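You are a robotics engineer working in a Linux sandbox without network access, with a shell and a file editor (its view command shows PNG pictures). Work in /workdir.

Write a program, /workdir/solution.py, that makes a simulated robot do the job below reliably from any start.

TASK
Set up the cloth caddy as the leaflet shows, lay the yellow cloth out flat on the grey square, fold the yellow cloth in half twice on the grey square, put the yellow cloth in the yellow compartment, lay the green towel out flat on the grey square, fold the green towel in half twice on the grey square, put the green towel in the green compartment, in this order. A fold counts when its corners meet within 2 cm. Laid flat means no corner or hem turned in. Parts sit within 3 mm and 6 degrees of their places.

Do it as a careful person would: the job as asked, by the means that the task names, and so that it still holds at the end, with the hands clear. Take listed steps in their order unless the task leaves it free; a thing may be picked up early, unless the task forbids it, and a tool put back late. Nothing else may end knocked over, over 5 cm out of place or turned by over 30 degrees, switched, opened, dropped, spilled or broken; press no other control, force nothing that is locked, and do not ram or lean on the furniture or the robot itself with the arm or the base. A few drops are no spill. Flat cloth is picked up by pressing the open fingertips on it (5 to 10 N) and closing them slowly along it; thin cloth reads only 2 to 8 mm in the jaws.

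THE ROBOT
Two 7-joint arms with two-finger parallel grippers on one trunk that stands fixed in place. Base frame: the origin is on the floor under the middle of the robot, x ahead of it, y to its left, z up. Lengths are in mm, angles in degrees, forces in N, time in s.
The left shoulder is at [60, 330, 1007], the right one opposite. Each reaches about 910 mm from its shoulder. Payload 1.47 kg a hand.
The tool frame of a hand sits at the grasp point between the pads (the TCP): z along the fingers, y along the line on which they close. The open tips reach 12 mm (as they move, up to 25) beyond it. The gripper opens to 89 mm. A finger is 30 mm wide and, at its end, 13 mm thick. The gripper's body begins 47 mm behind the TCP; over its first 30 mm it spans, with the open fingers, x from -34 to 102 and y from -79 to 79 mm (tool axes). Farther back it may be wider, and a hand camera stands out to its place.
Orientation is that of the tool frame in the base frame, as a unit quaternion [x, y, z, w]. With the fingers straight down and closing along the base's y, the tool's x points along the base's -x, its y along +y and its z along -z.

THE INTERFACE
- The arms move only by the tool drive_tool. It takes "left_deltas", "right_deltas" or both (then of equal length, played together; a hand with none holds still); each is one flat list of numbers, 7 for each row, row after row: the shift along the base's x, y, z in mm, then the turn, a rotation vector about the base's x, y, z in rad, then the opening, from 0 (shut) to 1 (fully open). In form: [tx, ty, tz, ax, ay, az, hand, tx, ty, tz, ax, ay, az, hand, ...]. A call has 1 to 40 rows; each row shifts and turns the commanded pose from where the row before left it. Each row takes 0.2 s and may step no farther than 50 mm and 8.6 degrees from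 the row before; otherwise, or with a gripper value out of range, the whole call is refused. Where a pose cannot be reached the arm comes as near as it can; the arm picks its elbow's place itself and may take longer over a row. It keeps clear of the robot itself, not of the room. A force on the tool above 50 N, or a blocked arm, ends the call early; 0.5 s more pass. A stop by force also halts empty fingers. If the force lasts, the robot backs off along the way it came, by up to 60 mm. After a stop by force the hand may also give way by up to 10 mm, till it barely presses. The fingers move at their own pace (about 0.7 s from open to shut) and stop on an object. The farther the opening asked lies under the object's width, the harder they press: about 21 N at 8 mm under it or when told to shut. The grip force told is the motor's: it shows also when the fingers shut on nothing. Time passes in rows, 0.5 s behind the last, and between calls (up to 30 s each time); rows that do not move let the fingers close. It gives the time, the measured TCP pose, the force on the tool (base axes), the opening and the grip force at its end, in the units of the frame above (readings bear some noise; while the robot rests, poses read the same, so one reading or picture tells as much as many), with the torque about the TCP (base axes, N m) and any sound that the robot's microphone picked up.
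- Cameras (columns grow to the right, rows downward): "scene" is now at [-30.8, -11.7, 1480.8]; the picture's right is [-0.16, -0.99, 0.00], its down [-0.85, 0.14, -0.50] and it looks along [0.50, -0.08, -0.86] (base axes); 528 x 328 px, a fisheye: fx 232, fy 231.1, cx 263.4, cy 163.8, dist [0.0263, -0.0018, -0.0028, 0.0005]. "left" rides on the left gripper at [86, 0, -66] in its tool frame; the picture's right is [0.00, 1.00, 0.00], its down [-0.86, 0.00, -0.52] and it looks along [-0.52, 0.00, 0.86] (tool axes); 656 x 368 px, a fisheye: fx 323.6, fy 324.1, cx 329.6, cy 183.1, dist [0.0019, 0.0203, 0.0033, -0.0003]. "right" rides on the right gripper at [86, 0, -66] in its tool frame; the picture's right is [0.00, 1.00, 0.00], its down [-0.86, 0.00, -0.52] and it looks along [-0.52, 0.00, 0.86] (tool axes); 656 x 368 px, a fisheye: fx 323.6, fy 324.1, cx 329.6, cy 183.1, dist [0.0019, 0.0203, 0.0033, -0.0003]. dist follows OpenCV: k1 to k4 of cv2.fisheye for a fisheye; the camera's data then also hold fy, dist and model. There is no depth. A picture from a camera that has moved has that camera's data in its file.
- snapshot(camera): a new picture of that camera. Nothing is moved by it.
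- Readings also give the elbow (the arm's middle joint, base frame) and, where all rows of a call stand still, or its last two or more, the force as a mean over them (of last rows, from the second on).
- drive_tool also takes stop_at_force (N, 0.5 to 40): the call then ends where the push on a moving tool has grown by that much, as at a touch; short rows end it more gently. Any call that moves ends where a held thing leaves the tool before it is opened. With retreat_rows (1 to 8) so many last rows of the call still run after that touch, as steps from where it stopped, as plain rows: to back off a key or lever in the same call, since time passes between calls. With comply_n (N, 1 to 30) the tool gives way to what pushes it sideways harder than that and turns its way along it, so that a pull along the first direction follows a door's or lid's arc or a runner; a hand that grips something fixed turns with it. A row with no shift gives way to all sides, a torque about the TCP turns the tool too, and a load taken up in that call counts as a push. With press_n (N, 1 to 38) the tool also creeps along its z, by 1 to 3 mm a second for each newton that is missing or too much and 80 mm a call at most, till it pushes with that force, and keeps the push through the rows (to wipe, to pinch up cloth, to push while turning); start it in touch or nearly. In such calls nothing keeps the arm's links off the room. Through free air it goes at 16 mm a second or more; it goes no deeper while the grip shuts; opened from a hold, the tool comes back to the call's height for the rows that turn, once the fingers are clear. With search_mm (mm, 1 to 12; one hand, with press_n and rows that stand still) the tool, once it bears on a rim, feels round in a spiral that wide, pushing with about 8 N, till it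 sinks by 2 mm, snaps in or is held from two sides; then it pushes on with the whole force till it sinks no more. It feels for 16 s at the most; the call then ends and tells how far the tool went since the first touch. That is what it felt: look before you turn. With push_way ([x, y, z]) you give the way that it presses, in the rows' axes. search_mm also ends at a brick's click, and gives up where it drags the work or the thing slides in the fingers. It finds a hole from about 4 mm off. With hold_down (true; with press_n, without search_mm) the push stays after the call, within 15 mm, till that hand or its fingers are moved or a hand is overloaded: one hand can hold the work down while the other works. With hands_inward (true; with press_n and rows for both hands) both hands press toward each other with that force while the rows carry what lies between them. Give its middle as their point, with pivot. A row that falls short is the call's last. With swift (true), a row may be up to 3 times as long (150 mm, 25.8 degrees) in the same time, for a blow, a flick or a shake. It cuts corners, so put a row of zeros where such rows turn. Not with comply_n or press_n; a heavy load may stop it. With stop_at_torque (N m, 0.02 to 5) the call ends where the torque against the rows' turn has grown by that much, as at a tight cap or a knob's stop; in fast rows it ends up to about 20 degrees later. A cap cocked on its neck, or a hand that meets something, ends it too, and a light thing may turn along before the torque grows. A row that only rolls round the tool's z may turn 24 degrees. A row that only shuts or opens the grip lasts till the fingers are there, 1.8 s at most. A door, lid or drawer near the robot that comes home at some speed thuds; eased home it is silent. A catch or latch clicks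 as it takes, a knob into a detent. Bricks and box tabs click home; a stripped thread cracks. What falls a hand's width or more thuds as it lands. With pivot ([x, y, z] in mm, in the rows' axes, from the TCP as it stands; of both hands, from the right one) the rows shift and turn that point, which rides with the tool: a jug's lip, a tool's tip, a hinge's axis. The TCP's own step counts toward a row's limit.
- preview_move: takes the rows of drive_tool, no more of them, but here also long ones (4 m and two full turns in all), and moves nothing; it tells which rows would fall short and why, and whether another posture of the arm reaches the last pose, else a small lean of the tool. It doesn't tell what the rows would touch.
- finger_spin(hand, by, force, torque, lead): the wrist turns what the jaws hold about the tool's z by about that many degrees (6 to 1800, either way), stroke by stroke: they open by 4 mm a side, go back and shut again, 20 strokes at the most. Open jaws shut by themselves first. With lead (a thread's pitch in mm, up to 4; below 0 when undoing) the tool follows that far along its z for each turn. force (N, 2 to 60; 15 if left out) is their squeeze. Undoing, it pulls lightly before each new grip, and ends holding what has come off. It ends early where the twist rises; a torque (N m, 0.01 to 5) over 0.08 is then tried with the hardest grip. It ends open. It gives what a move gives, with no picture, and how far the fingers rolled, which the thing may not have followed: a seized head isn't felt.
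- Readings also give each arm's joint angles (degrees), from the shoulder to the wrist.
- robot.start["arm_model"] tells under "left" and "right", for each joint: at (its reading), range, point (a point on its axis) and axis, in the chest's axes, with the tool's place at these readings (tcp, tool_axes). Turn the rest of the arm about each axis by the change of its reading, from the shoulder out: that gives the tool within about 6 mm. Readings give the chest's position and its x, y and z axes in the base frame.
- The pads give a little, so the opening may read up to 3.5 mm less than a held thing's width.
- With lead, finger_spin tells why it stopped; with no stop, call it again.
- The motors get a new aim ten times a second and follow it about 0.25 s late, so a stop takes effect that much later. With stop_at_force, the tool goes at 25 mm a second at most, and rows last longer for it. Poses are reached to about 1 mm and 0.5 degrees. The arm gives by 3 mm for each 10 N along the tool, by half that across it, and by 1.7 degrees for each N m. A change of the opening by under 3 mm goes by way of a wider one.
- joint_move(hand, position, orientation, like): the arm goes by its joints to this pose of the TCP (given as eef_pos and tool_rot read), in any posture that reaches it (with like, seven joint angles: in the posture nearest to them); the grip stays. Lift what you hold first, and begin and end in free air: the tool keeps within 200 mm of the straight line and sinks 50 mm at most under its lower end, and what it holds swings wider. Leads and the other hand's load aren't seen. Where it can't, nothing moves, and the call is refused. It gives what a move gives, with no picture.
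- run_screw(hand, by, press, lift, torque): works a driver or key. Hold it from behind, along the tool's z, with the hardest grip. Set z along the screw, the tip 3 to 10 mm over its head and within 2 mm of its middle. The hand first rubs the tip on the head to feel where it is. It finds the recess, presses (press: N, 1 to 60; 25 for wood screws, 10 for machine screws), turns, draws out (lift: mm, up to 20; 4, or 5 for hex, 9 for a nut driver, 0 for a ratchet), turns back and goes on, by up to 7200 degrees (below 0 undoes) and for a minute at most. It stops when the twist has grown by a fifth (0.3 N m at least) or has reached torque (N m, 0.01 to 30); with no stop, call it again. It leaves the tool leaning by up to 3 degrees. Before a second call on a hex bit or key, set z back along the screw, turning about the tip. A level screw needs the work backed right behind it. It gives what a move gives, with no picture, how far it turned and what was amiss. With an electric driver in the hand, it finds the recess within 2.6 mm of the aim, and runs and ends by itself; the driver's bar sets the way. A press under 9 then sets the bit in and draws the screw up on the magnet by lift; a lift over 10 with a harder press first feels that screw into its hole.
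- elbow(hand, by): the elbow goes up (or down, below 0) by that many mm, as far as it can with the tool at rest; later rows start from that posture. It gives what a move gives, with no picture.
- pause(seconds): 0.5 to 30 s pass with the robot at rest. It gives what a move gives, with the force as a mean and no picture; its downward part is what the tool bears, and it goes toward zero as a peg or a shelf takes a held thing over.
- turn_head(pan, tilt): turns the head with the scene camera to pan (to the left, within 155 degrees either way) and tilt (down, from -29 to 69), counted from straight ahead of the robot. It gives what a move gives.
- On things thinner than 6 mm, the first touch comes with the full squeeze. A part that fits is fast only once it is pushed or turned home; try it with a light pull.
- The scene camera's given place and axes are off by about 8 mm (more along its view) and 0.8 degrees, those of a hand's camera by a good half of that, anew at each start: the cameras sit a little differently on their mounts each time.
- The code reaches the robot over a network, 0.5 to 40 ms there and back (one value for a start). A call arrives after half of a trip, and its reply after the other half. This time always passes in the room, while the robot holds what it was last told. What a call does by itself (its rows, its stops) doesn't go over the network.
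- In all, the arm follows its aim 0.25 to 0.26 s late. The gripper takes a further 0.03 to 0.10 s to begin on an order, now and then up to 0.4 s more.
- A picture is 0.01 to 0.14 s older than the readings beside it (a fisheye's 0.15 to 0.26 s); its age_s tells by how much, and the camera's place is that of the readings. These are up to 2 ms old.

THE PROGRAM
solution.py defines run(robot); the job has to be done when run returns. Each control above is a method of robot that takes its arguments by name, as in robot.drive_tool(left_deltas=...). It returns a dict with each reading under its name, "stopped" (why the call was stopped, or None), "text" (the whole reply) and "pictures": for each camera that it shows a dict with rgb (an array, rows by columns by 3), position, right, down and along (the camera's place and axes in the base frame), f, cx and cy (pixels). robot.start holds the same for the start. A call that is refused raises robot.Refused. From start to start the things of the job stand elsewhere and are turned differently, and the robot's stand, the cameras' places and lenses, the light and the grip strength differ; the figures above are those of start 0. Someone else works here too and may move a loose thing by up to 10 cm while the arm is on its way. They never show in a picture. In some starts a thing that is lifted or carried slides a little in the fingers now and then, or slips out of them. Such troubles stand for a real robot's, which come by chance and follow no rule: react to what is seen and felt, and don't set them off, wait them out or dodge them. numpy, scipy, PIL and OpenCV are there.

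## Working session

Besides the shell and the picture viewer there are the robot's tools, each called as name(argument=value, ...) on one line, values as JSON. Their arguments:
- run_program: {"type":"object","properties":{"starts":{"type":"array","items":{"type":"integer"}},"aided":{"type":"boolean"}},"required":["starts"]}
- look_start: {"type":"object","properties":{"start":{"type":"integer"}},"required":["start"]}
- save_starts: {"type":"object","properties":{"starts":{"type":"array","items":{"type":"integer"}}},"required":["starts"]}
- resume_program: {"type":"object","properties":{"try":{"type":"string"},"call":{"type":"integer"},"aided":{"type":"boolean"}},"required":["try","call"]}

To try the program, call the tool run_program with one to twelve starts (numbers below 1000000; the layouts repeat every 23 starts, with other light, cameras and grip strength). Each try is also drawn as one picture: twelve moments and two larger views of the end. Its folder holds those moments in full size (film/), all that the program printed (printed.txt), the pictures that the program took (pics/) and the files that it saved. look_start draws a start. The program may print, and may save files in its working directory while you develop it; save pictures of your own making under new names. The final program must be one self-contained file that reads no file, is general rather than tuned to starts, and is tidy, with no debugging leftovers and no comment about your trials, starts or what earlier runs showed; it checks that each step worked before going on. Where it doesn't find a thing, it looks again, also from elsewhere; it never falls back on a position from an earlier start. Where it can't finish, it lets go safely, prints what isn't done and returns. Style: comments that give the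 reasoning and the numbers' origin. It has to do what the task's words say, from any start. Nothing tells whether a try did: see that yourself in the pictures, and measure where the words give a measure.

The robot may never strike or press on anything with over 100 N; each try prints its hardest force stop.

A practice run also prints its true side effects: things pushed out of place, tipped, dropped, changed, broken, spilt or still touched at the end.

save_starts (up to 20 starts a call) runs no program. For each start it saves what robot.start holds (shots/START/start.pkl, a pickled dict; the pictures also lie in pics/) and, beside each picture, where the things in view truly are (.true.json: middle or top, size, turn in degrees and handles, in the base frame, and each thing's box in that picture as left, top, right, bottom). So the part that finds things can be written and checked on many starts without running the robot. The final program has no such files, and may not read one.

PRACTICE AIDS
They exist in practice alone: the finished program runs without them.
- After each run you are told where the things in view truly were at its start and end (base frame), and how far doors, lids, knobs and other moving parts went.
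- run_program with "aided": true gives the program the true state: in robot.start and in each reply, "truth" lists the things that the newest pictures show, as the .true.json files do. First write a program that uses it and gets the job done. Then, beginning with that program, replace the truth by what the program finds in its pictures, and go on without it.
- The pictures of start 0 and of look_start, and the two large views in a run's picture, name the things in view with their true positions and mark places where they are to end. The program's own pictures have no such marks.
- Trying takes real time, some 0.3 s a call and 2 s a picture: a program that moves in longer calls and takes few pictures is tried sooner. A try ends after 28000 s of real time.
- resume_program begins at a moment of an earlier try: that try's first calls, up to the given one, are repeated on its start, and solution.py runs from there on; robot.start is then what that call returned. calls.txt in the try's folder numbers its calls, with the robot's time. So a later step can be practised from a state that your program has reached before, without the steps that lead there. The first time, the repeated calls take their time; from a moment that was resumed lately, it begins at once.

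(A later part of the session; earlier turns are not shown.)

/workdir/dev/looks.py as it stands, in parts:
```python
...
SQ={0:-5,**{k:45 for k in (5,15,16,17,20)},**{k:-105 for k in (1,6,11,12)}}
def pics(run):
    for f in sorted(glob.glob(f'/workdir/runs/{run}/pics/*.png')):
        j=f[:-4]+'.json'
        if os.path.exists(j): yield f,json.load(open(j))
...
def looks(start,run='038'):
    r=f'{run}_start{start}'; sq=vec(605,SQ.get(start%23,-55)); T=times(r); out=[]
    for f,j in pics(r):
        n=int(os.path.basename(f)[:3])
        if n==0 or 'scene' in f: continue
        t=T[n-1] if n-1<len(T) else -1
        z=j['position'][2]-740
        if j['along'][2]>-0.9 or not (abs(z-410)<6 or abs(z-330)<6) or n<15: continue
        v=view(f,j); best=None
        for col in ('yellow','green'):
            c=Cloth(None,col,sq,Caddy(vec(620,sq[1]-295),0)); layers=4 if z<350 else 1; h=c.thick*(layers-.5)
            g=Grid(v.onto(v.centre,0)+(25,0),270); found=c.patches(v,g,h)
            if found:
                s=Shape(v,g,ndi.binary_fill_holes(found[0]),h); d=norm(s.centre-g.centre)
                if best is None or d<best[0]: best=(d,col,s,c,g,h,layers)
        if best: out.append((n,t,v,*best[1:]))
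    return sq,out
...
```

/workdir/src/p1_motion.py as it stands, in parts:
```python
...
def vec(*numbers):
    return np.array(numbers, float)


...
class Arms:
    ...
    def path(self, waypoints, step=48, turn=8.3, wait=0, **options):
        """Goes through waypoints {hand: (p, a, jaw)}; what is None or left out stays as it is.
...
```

View /workdir/dev/lk176.png

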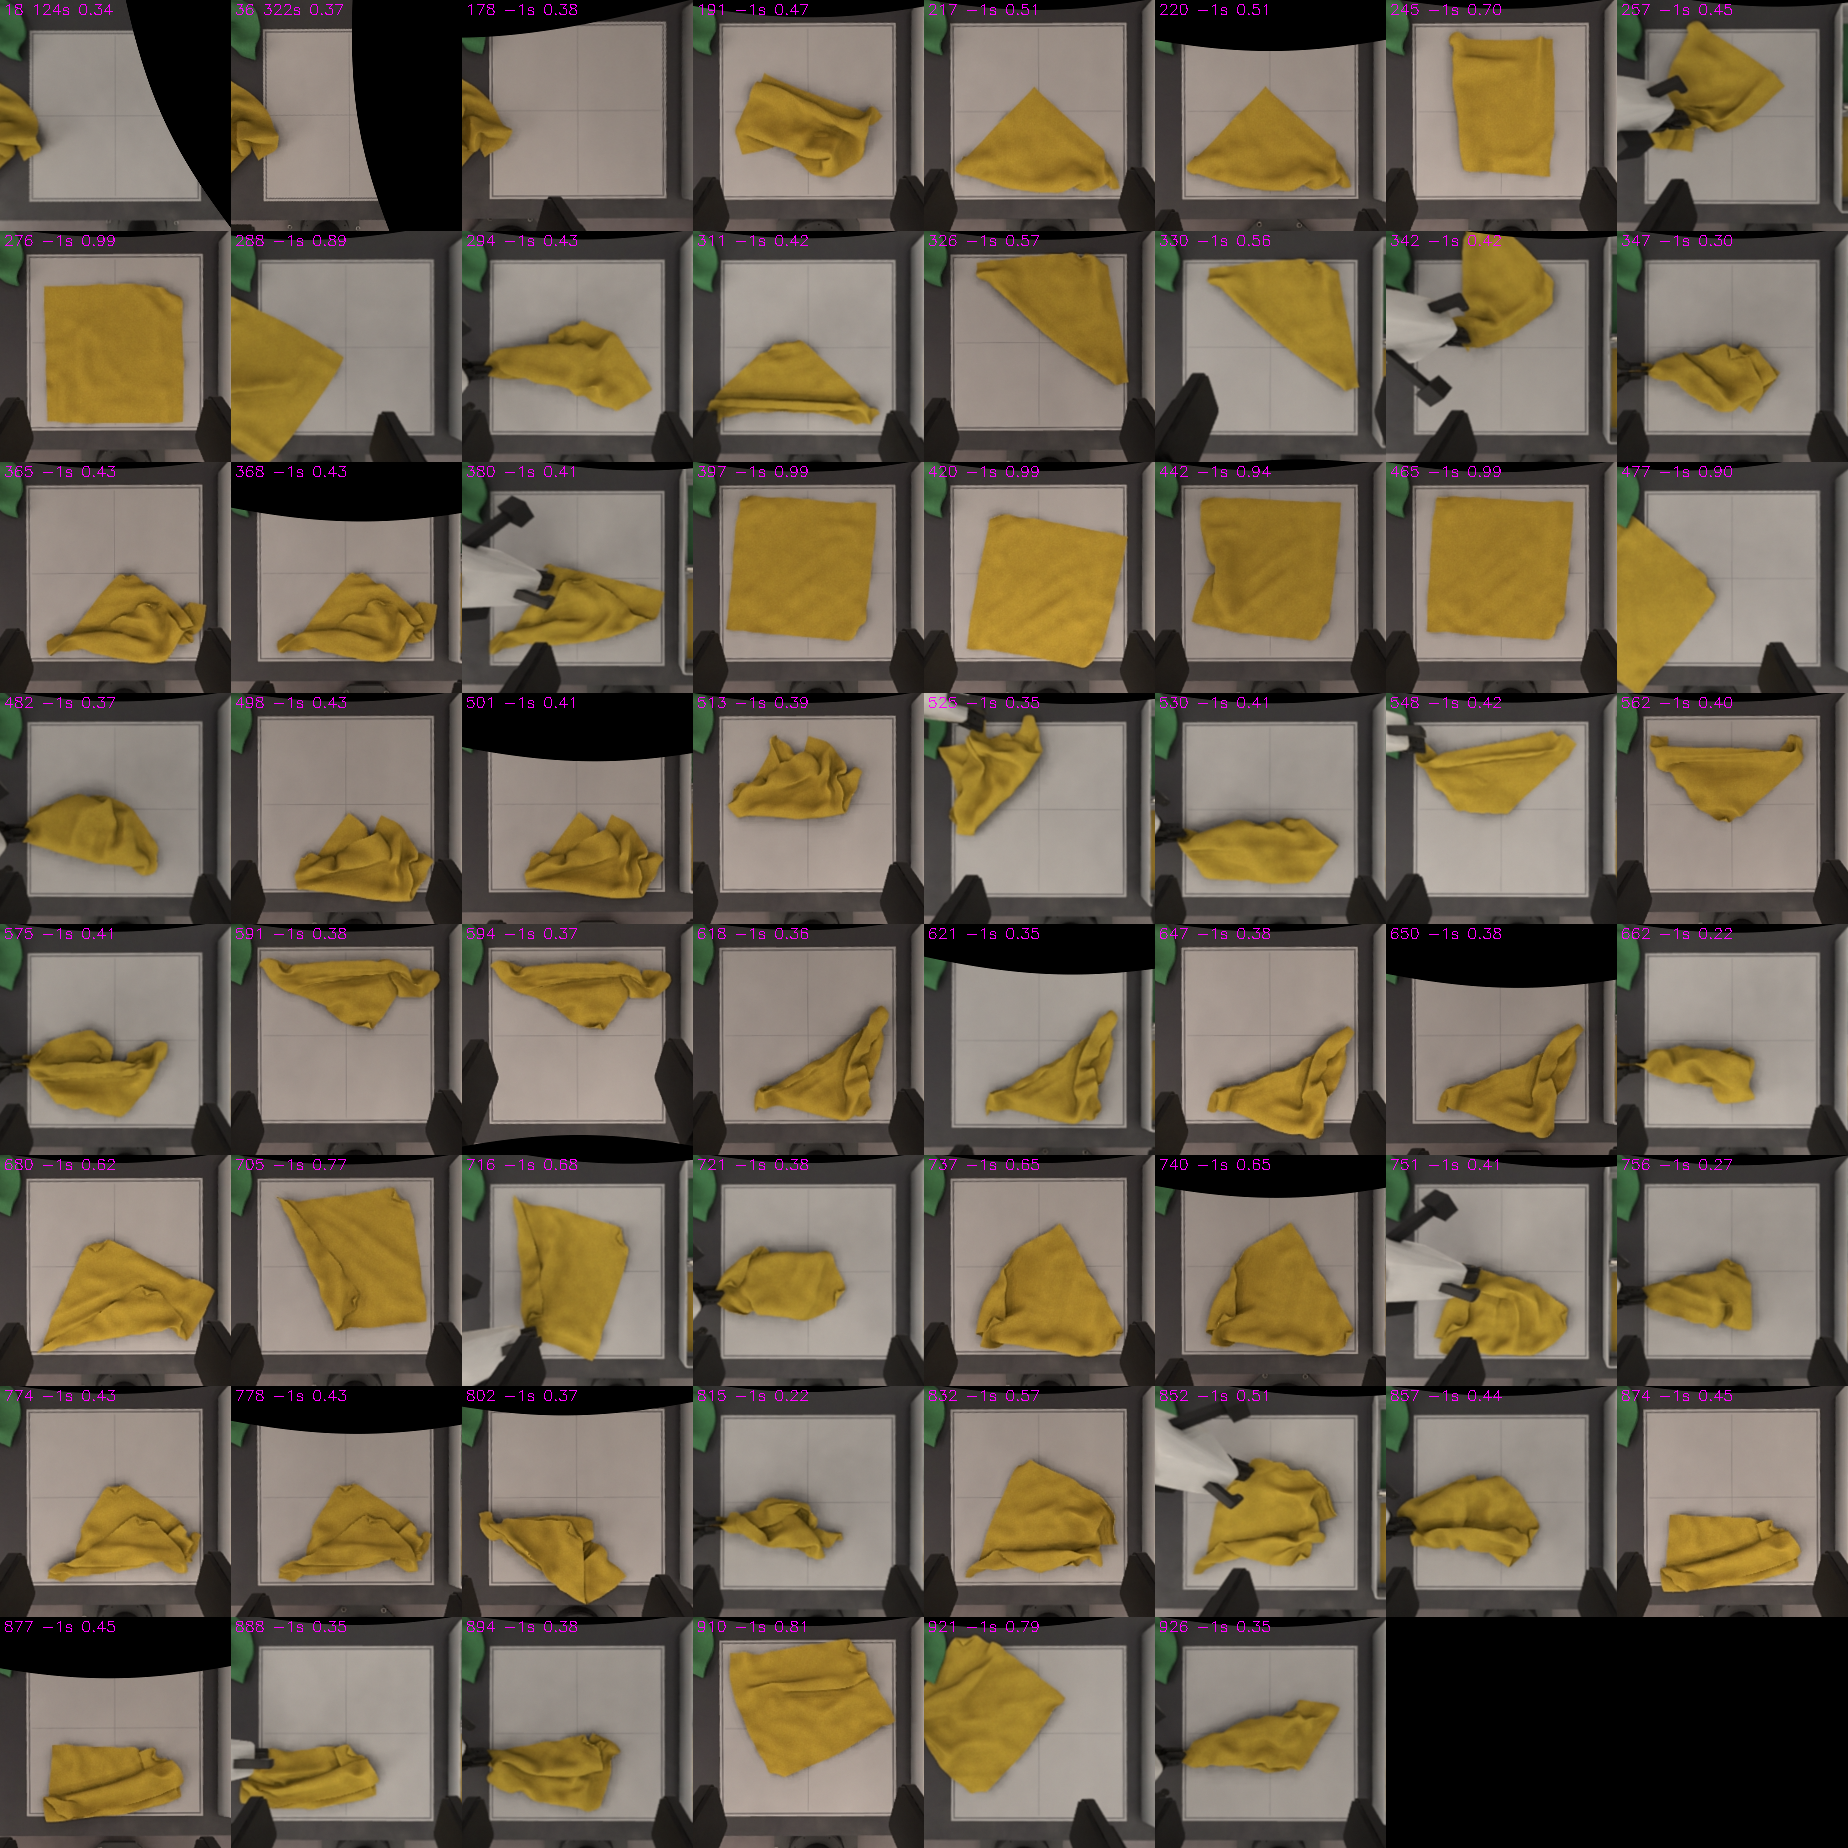

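View /workdir/dev/lk208.png

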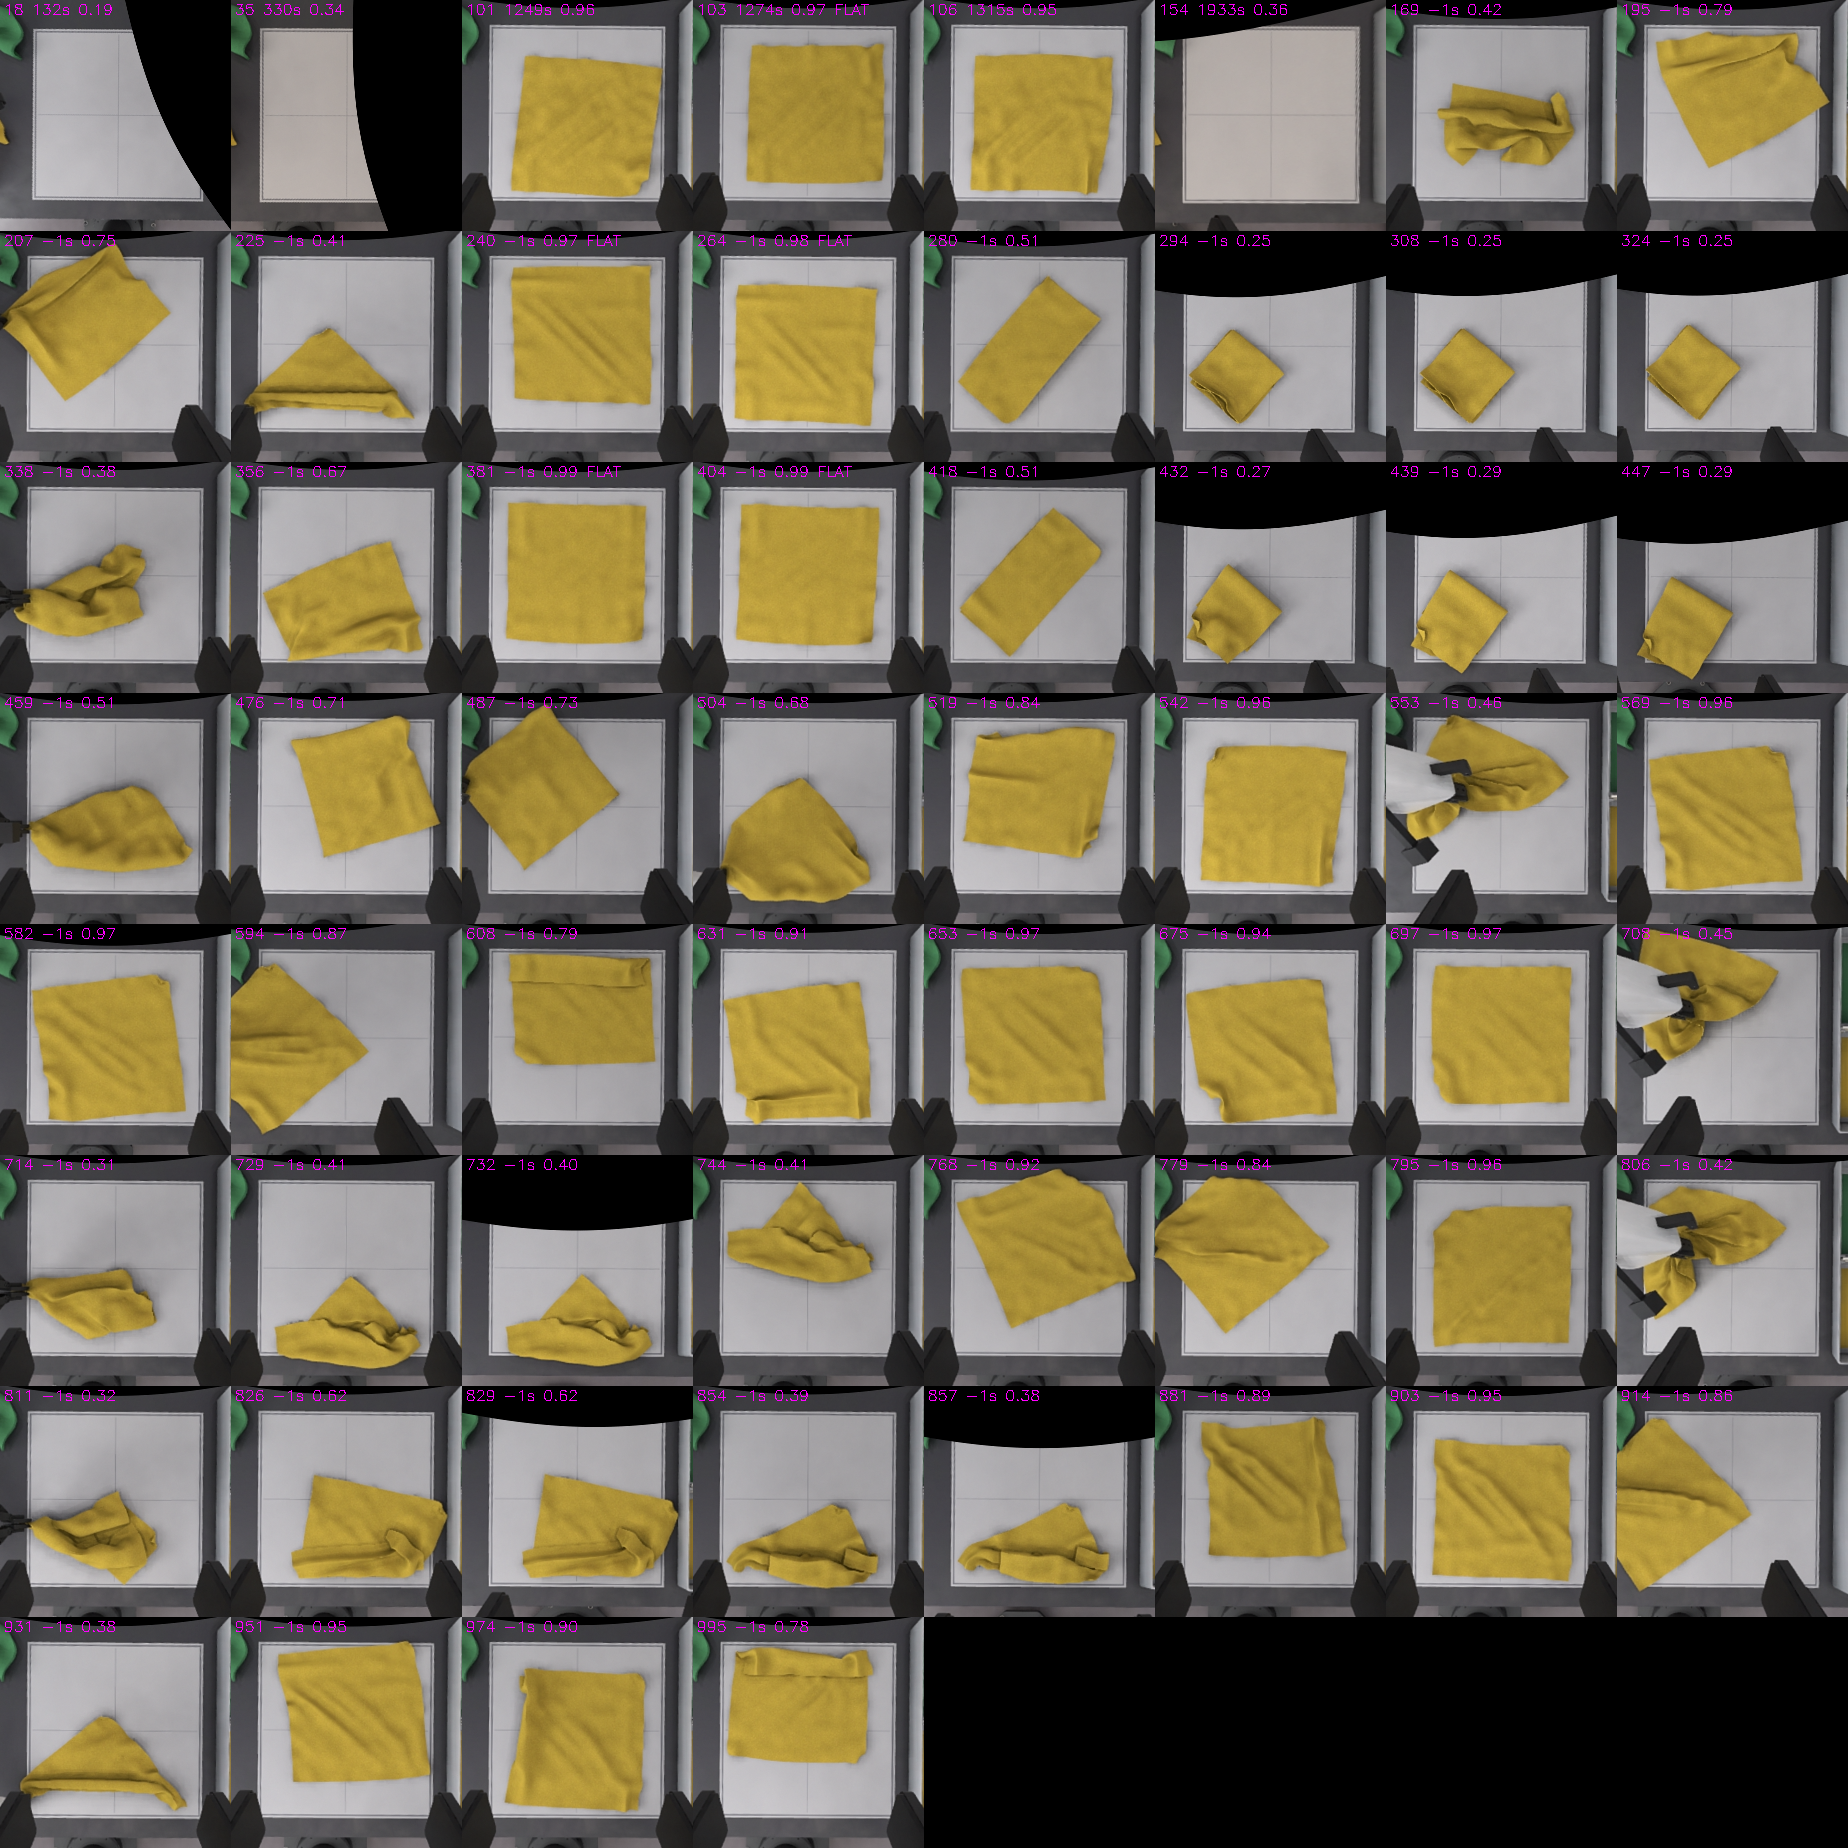

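View /workdir/dev/lk211.png

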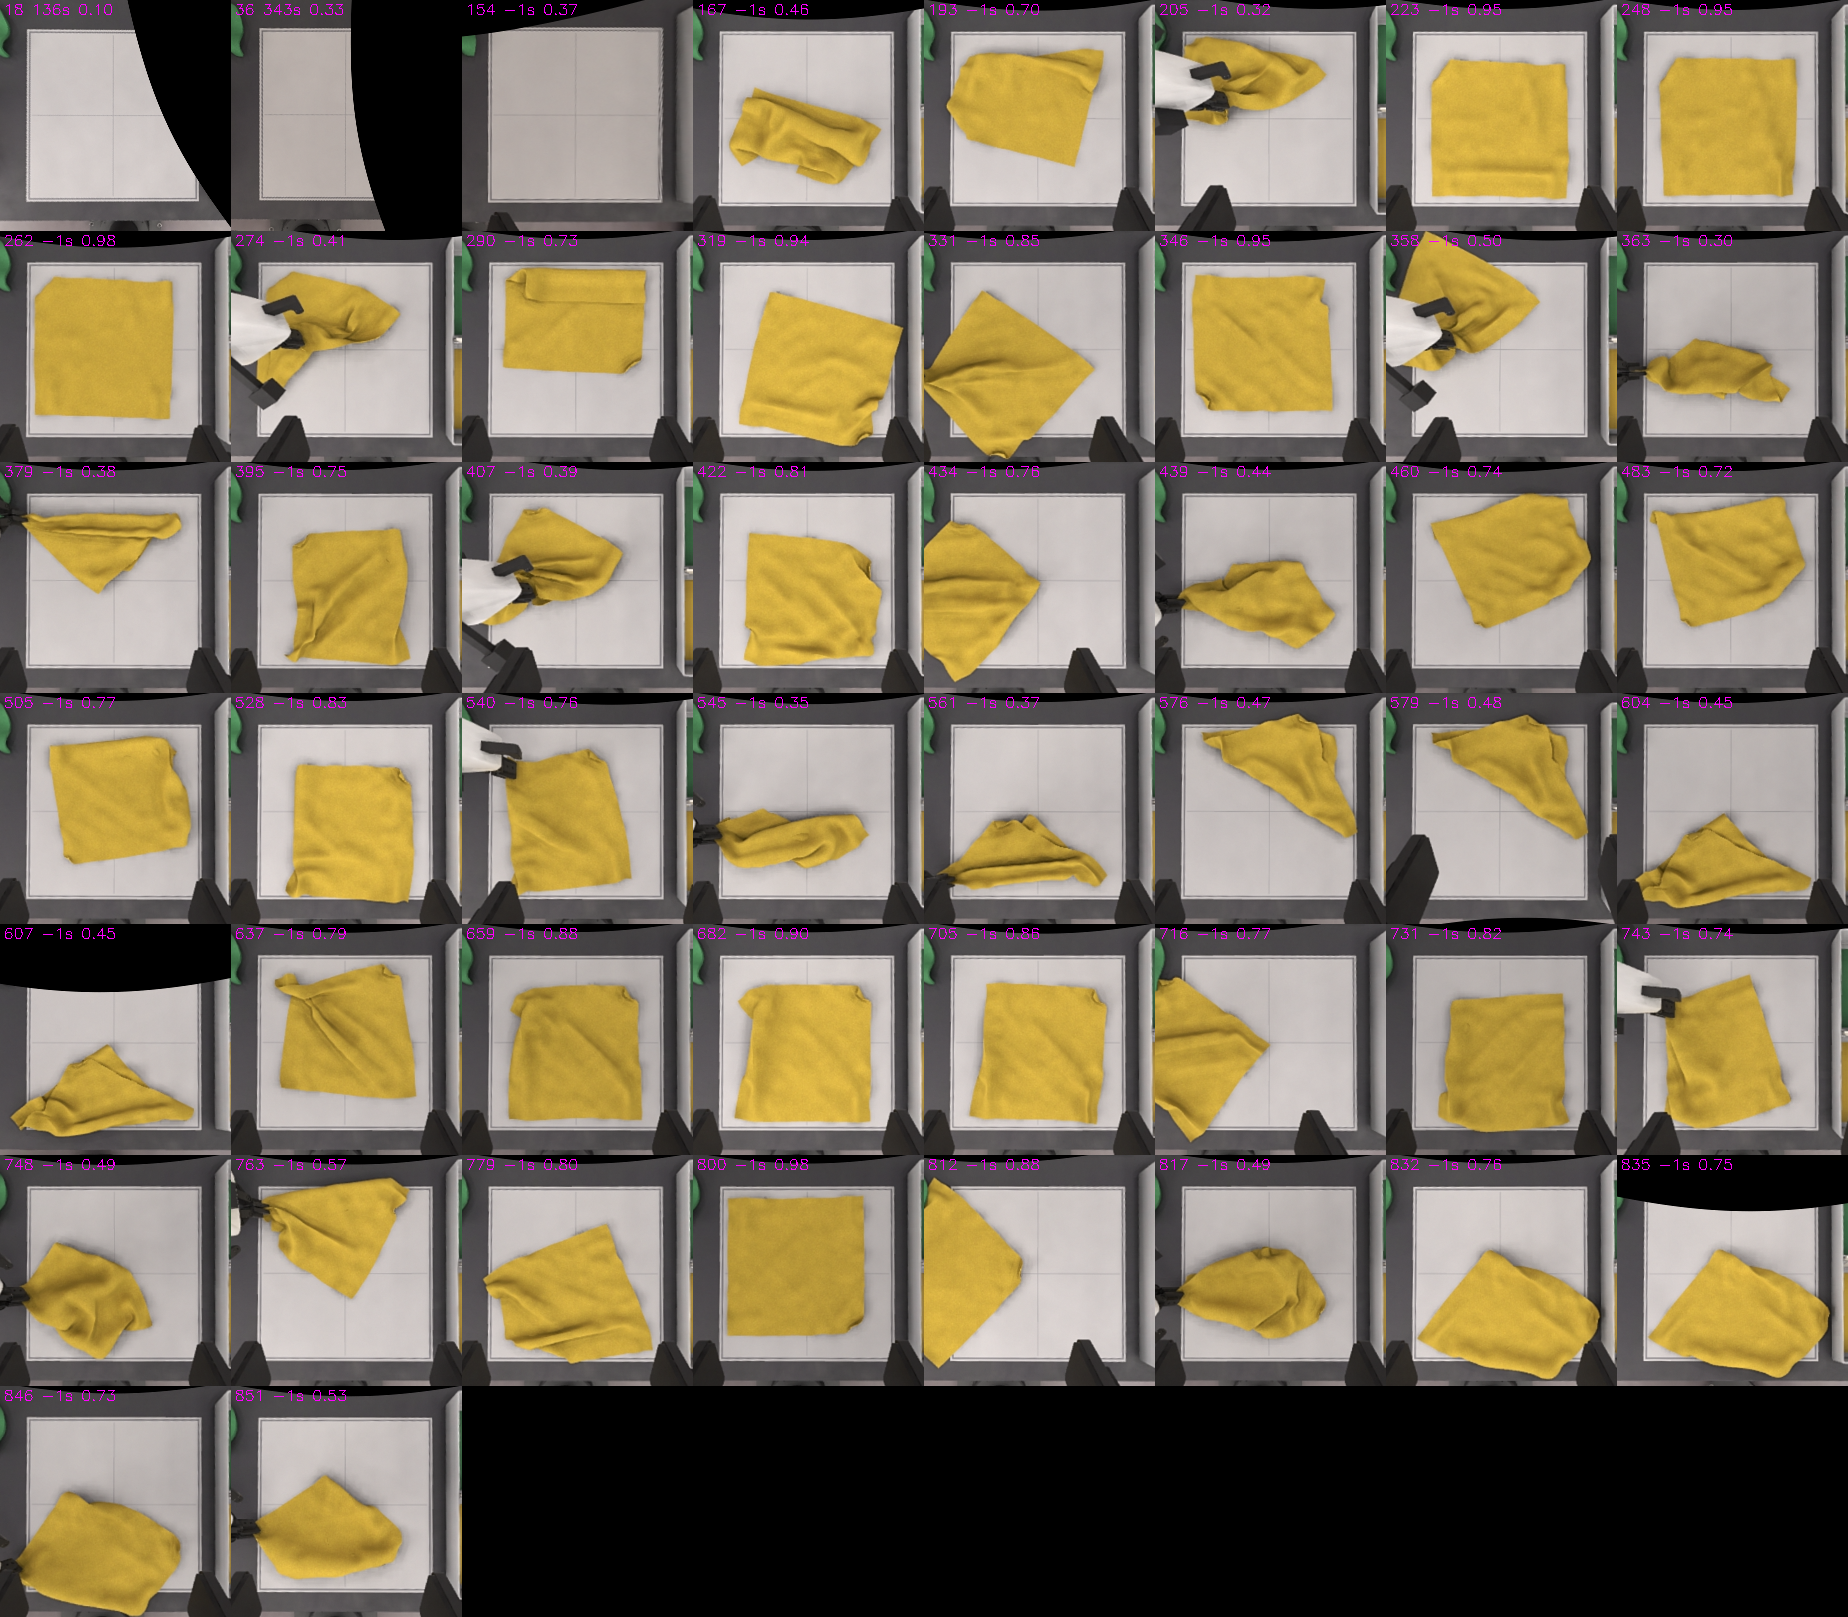

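View /workdir/dev/lk210.png

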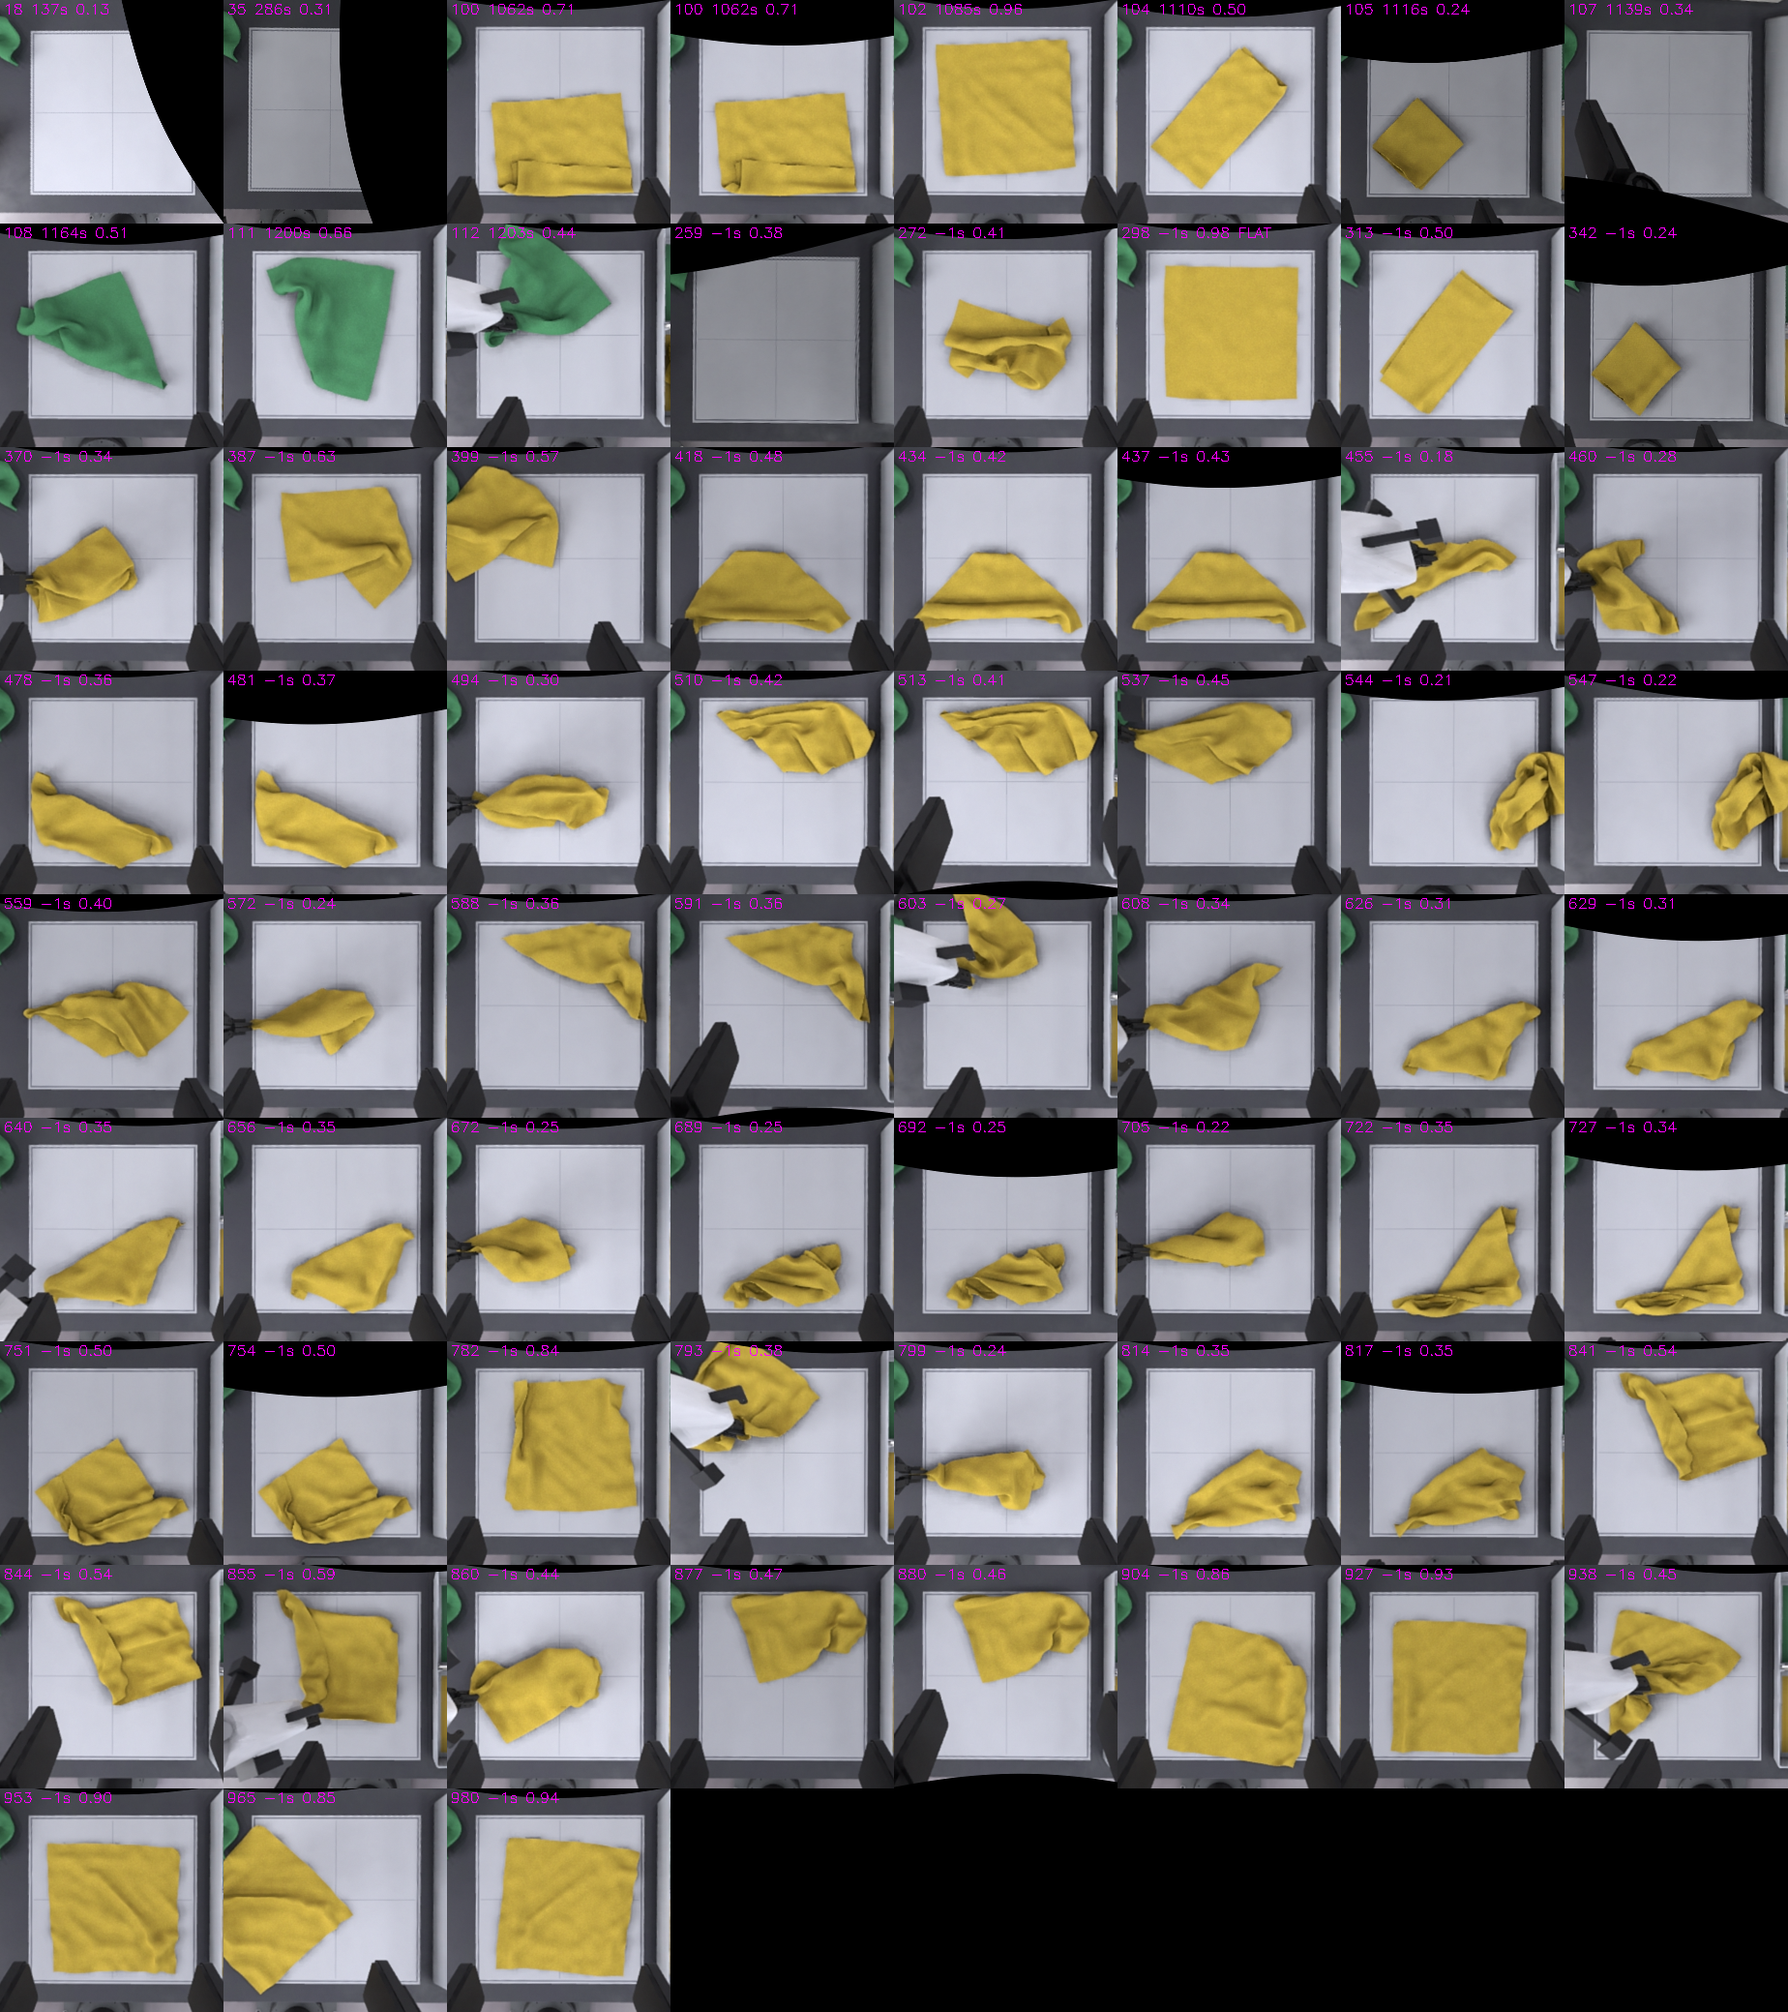

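```bash
cd /workdir/dev; cat > st.py <<'EOF'
from looks import *
import re
ims=[]
for start in map(int,sys.argv[2:]):
    r=f'{sys.argv[1]}_start{start}'; sq=vec(605,SQ.get(start%23,-55))
    P=sorted(pics(r),key=lambda p:int(os.path.basename(p[0]).split('_')[0]))
    for f,j in P:
        p=j['position']
        if 'right' in f and abs(p[2]-1020)<6 and abs(p[1]-(sq[1]-295))<25 and min(abs(p[0]-526),abs(p[0]-714))<20:
            im=cv2.resize(cv2.imread(f)[74:294,208:438],None,fx=1.6,fy=1.6,interpolation=cv2.INTER_CUBIC); cv2.putText(im,f'{start} {os.path.basename(f)[:4]}',(5,16),0,0.6,(255,0,255),2); ims.append(im)
w=5; ims+=[ims[0]*0]*(-len(ims)%w)
cv2.imwrite('m.png',np.vstack([np.hstack(ims[i:i+w]) for i in range(0,len(ims),w)]))
EOF
python3 st.py 038 177 181 183 207 209 210 212 213 214 208; sed -i "s/n=int(os.path.basename(f)\[:3\])/n=int(os.path.basename(f).split('_')[0])/; s/for f in sorted(glob.glob(f'\/workdir\/runs\/{run}\/pics\/\*.png')):/for f in sorted(glob.glob(f'\/workdir\/runs\/{run}\/pics\/*.png'),key=lambda f:int(os.path.basename(f).split('_')[0])):/" looks.py; (python3 looks.py 177 150 999 > lk177.txt; python3 looks.py 212 150 999 > lk212.txt) & python3 looks.py 181 150 999 > lk181.txt; wait; python3 - <<'EOF'
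import cv2,numpy as np
cv2.imwrite('/workdir/dev/m2.png',np.vstack([cv2.imread(f'/workdir/dev/lk{s}.png') for s in (177,181,212)]))
EOF
grep -h -A1 '_k ' /dev/null; cd ..; grep -B1 -A0 -E 'look [0-9]+_k' runs/0[23]*/log.txt | grep look | cut -c6-110
```

```text
026_start3/log.txt:look 053_k t 589.0 cover 0.94 centre [592.6, -59.3] sides [248.3, 269.4, 270.7, 247.2]
026_start3/log.txt:look 063_k t 721.5 cover 0.92 centre [592.3, -58.9] sides [251.6, 269.3, 270.2, 246.1]
026_start4/log.txt:look 042_k t 431.6 cover 0.82 centre [611.4, -69.8] sides [269.4, 226.0, 203.7, 271.8]
026_start7/log.txt:look 065_k t 732.2 cover 0.88 centre [595.1, -63.1] sides [236.6, 248.1, 269.4, 268.1]
027_start1/log.txt:look 031_k t 263.8 cover 0.98 centre [606.3, -122.3] sides [262.5, 267.3, 263.6, 264.9
027_start1/log.txt:look 038_k t 334.2 cover 0.98 centre [606.5, -126.8] sides [268.0, 262.1, 263.0, 269.3
027_start1/log.txt:look 045_k t 410.8 cover 0.99 centre [580.8, -123.2] sides [265.2, 269.5, 260.3, 269.8
027_start1/log.txt:look 046_k t 412.4 cover 0.99 centre [580.9, -122.9] sides [266.2, 269.3, 259.4, 269.0
028_start52/log.txt:look 045_k t 468.2 cover 1.0 centre [609.2, -110.5] sides [267.5, 272.3, 268.1, 273.4
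029_start1/log.txt:look 029_k t 288.6 cover 0.98 centre [582.2, -100.3] sides [272.3, 262.3, 262.7, 251.5
029_start1/log.txt:look 035_k t 372.1 cover 0.98 centre [590.4, -102.4] sides [254.5, 273.8, 261.1, 264.3
029_start1/log.txt:look 041_k t 448.4 cover 0.96 centre [584.5, -110.3] sides [255.8, 258.0, 258.2, 271.8
029_start1/log.txt:look 047_k t 528.0 cover 0.97 centre [579.0, -93.5] sides [273.3, 256.3, 267.2, 256.2]
029_start11/log.txt:look 067_k t 737.6 cover 0.97 centre [591.1, -107.5] sides [271.1, 268.0, 254.9, 264.
030_start110/log.txt:look 062_k t 597.4 cover 0.98 centre [584.4, -57.9] sides [267.0, 266.0, 261.6, 267.
030_start111/log.txt:look 046_k t 435.7 cover 0.97 centre [584.4, -54.8] sides [268.9, 257.3, 266.9, 263.
035_start159/log.txt:look 094_k t 1101.8 cover 0.98 centre [606.2, -64.4] sides [254.8, 266.4, 270.4, 272
```

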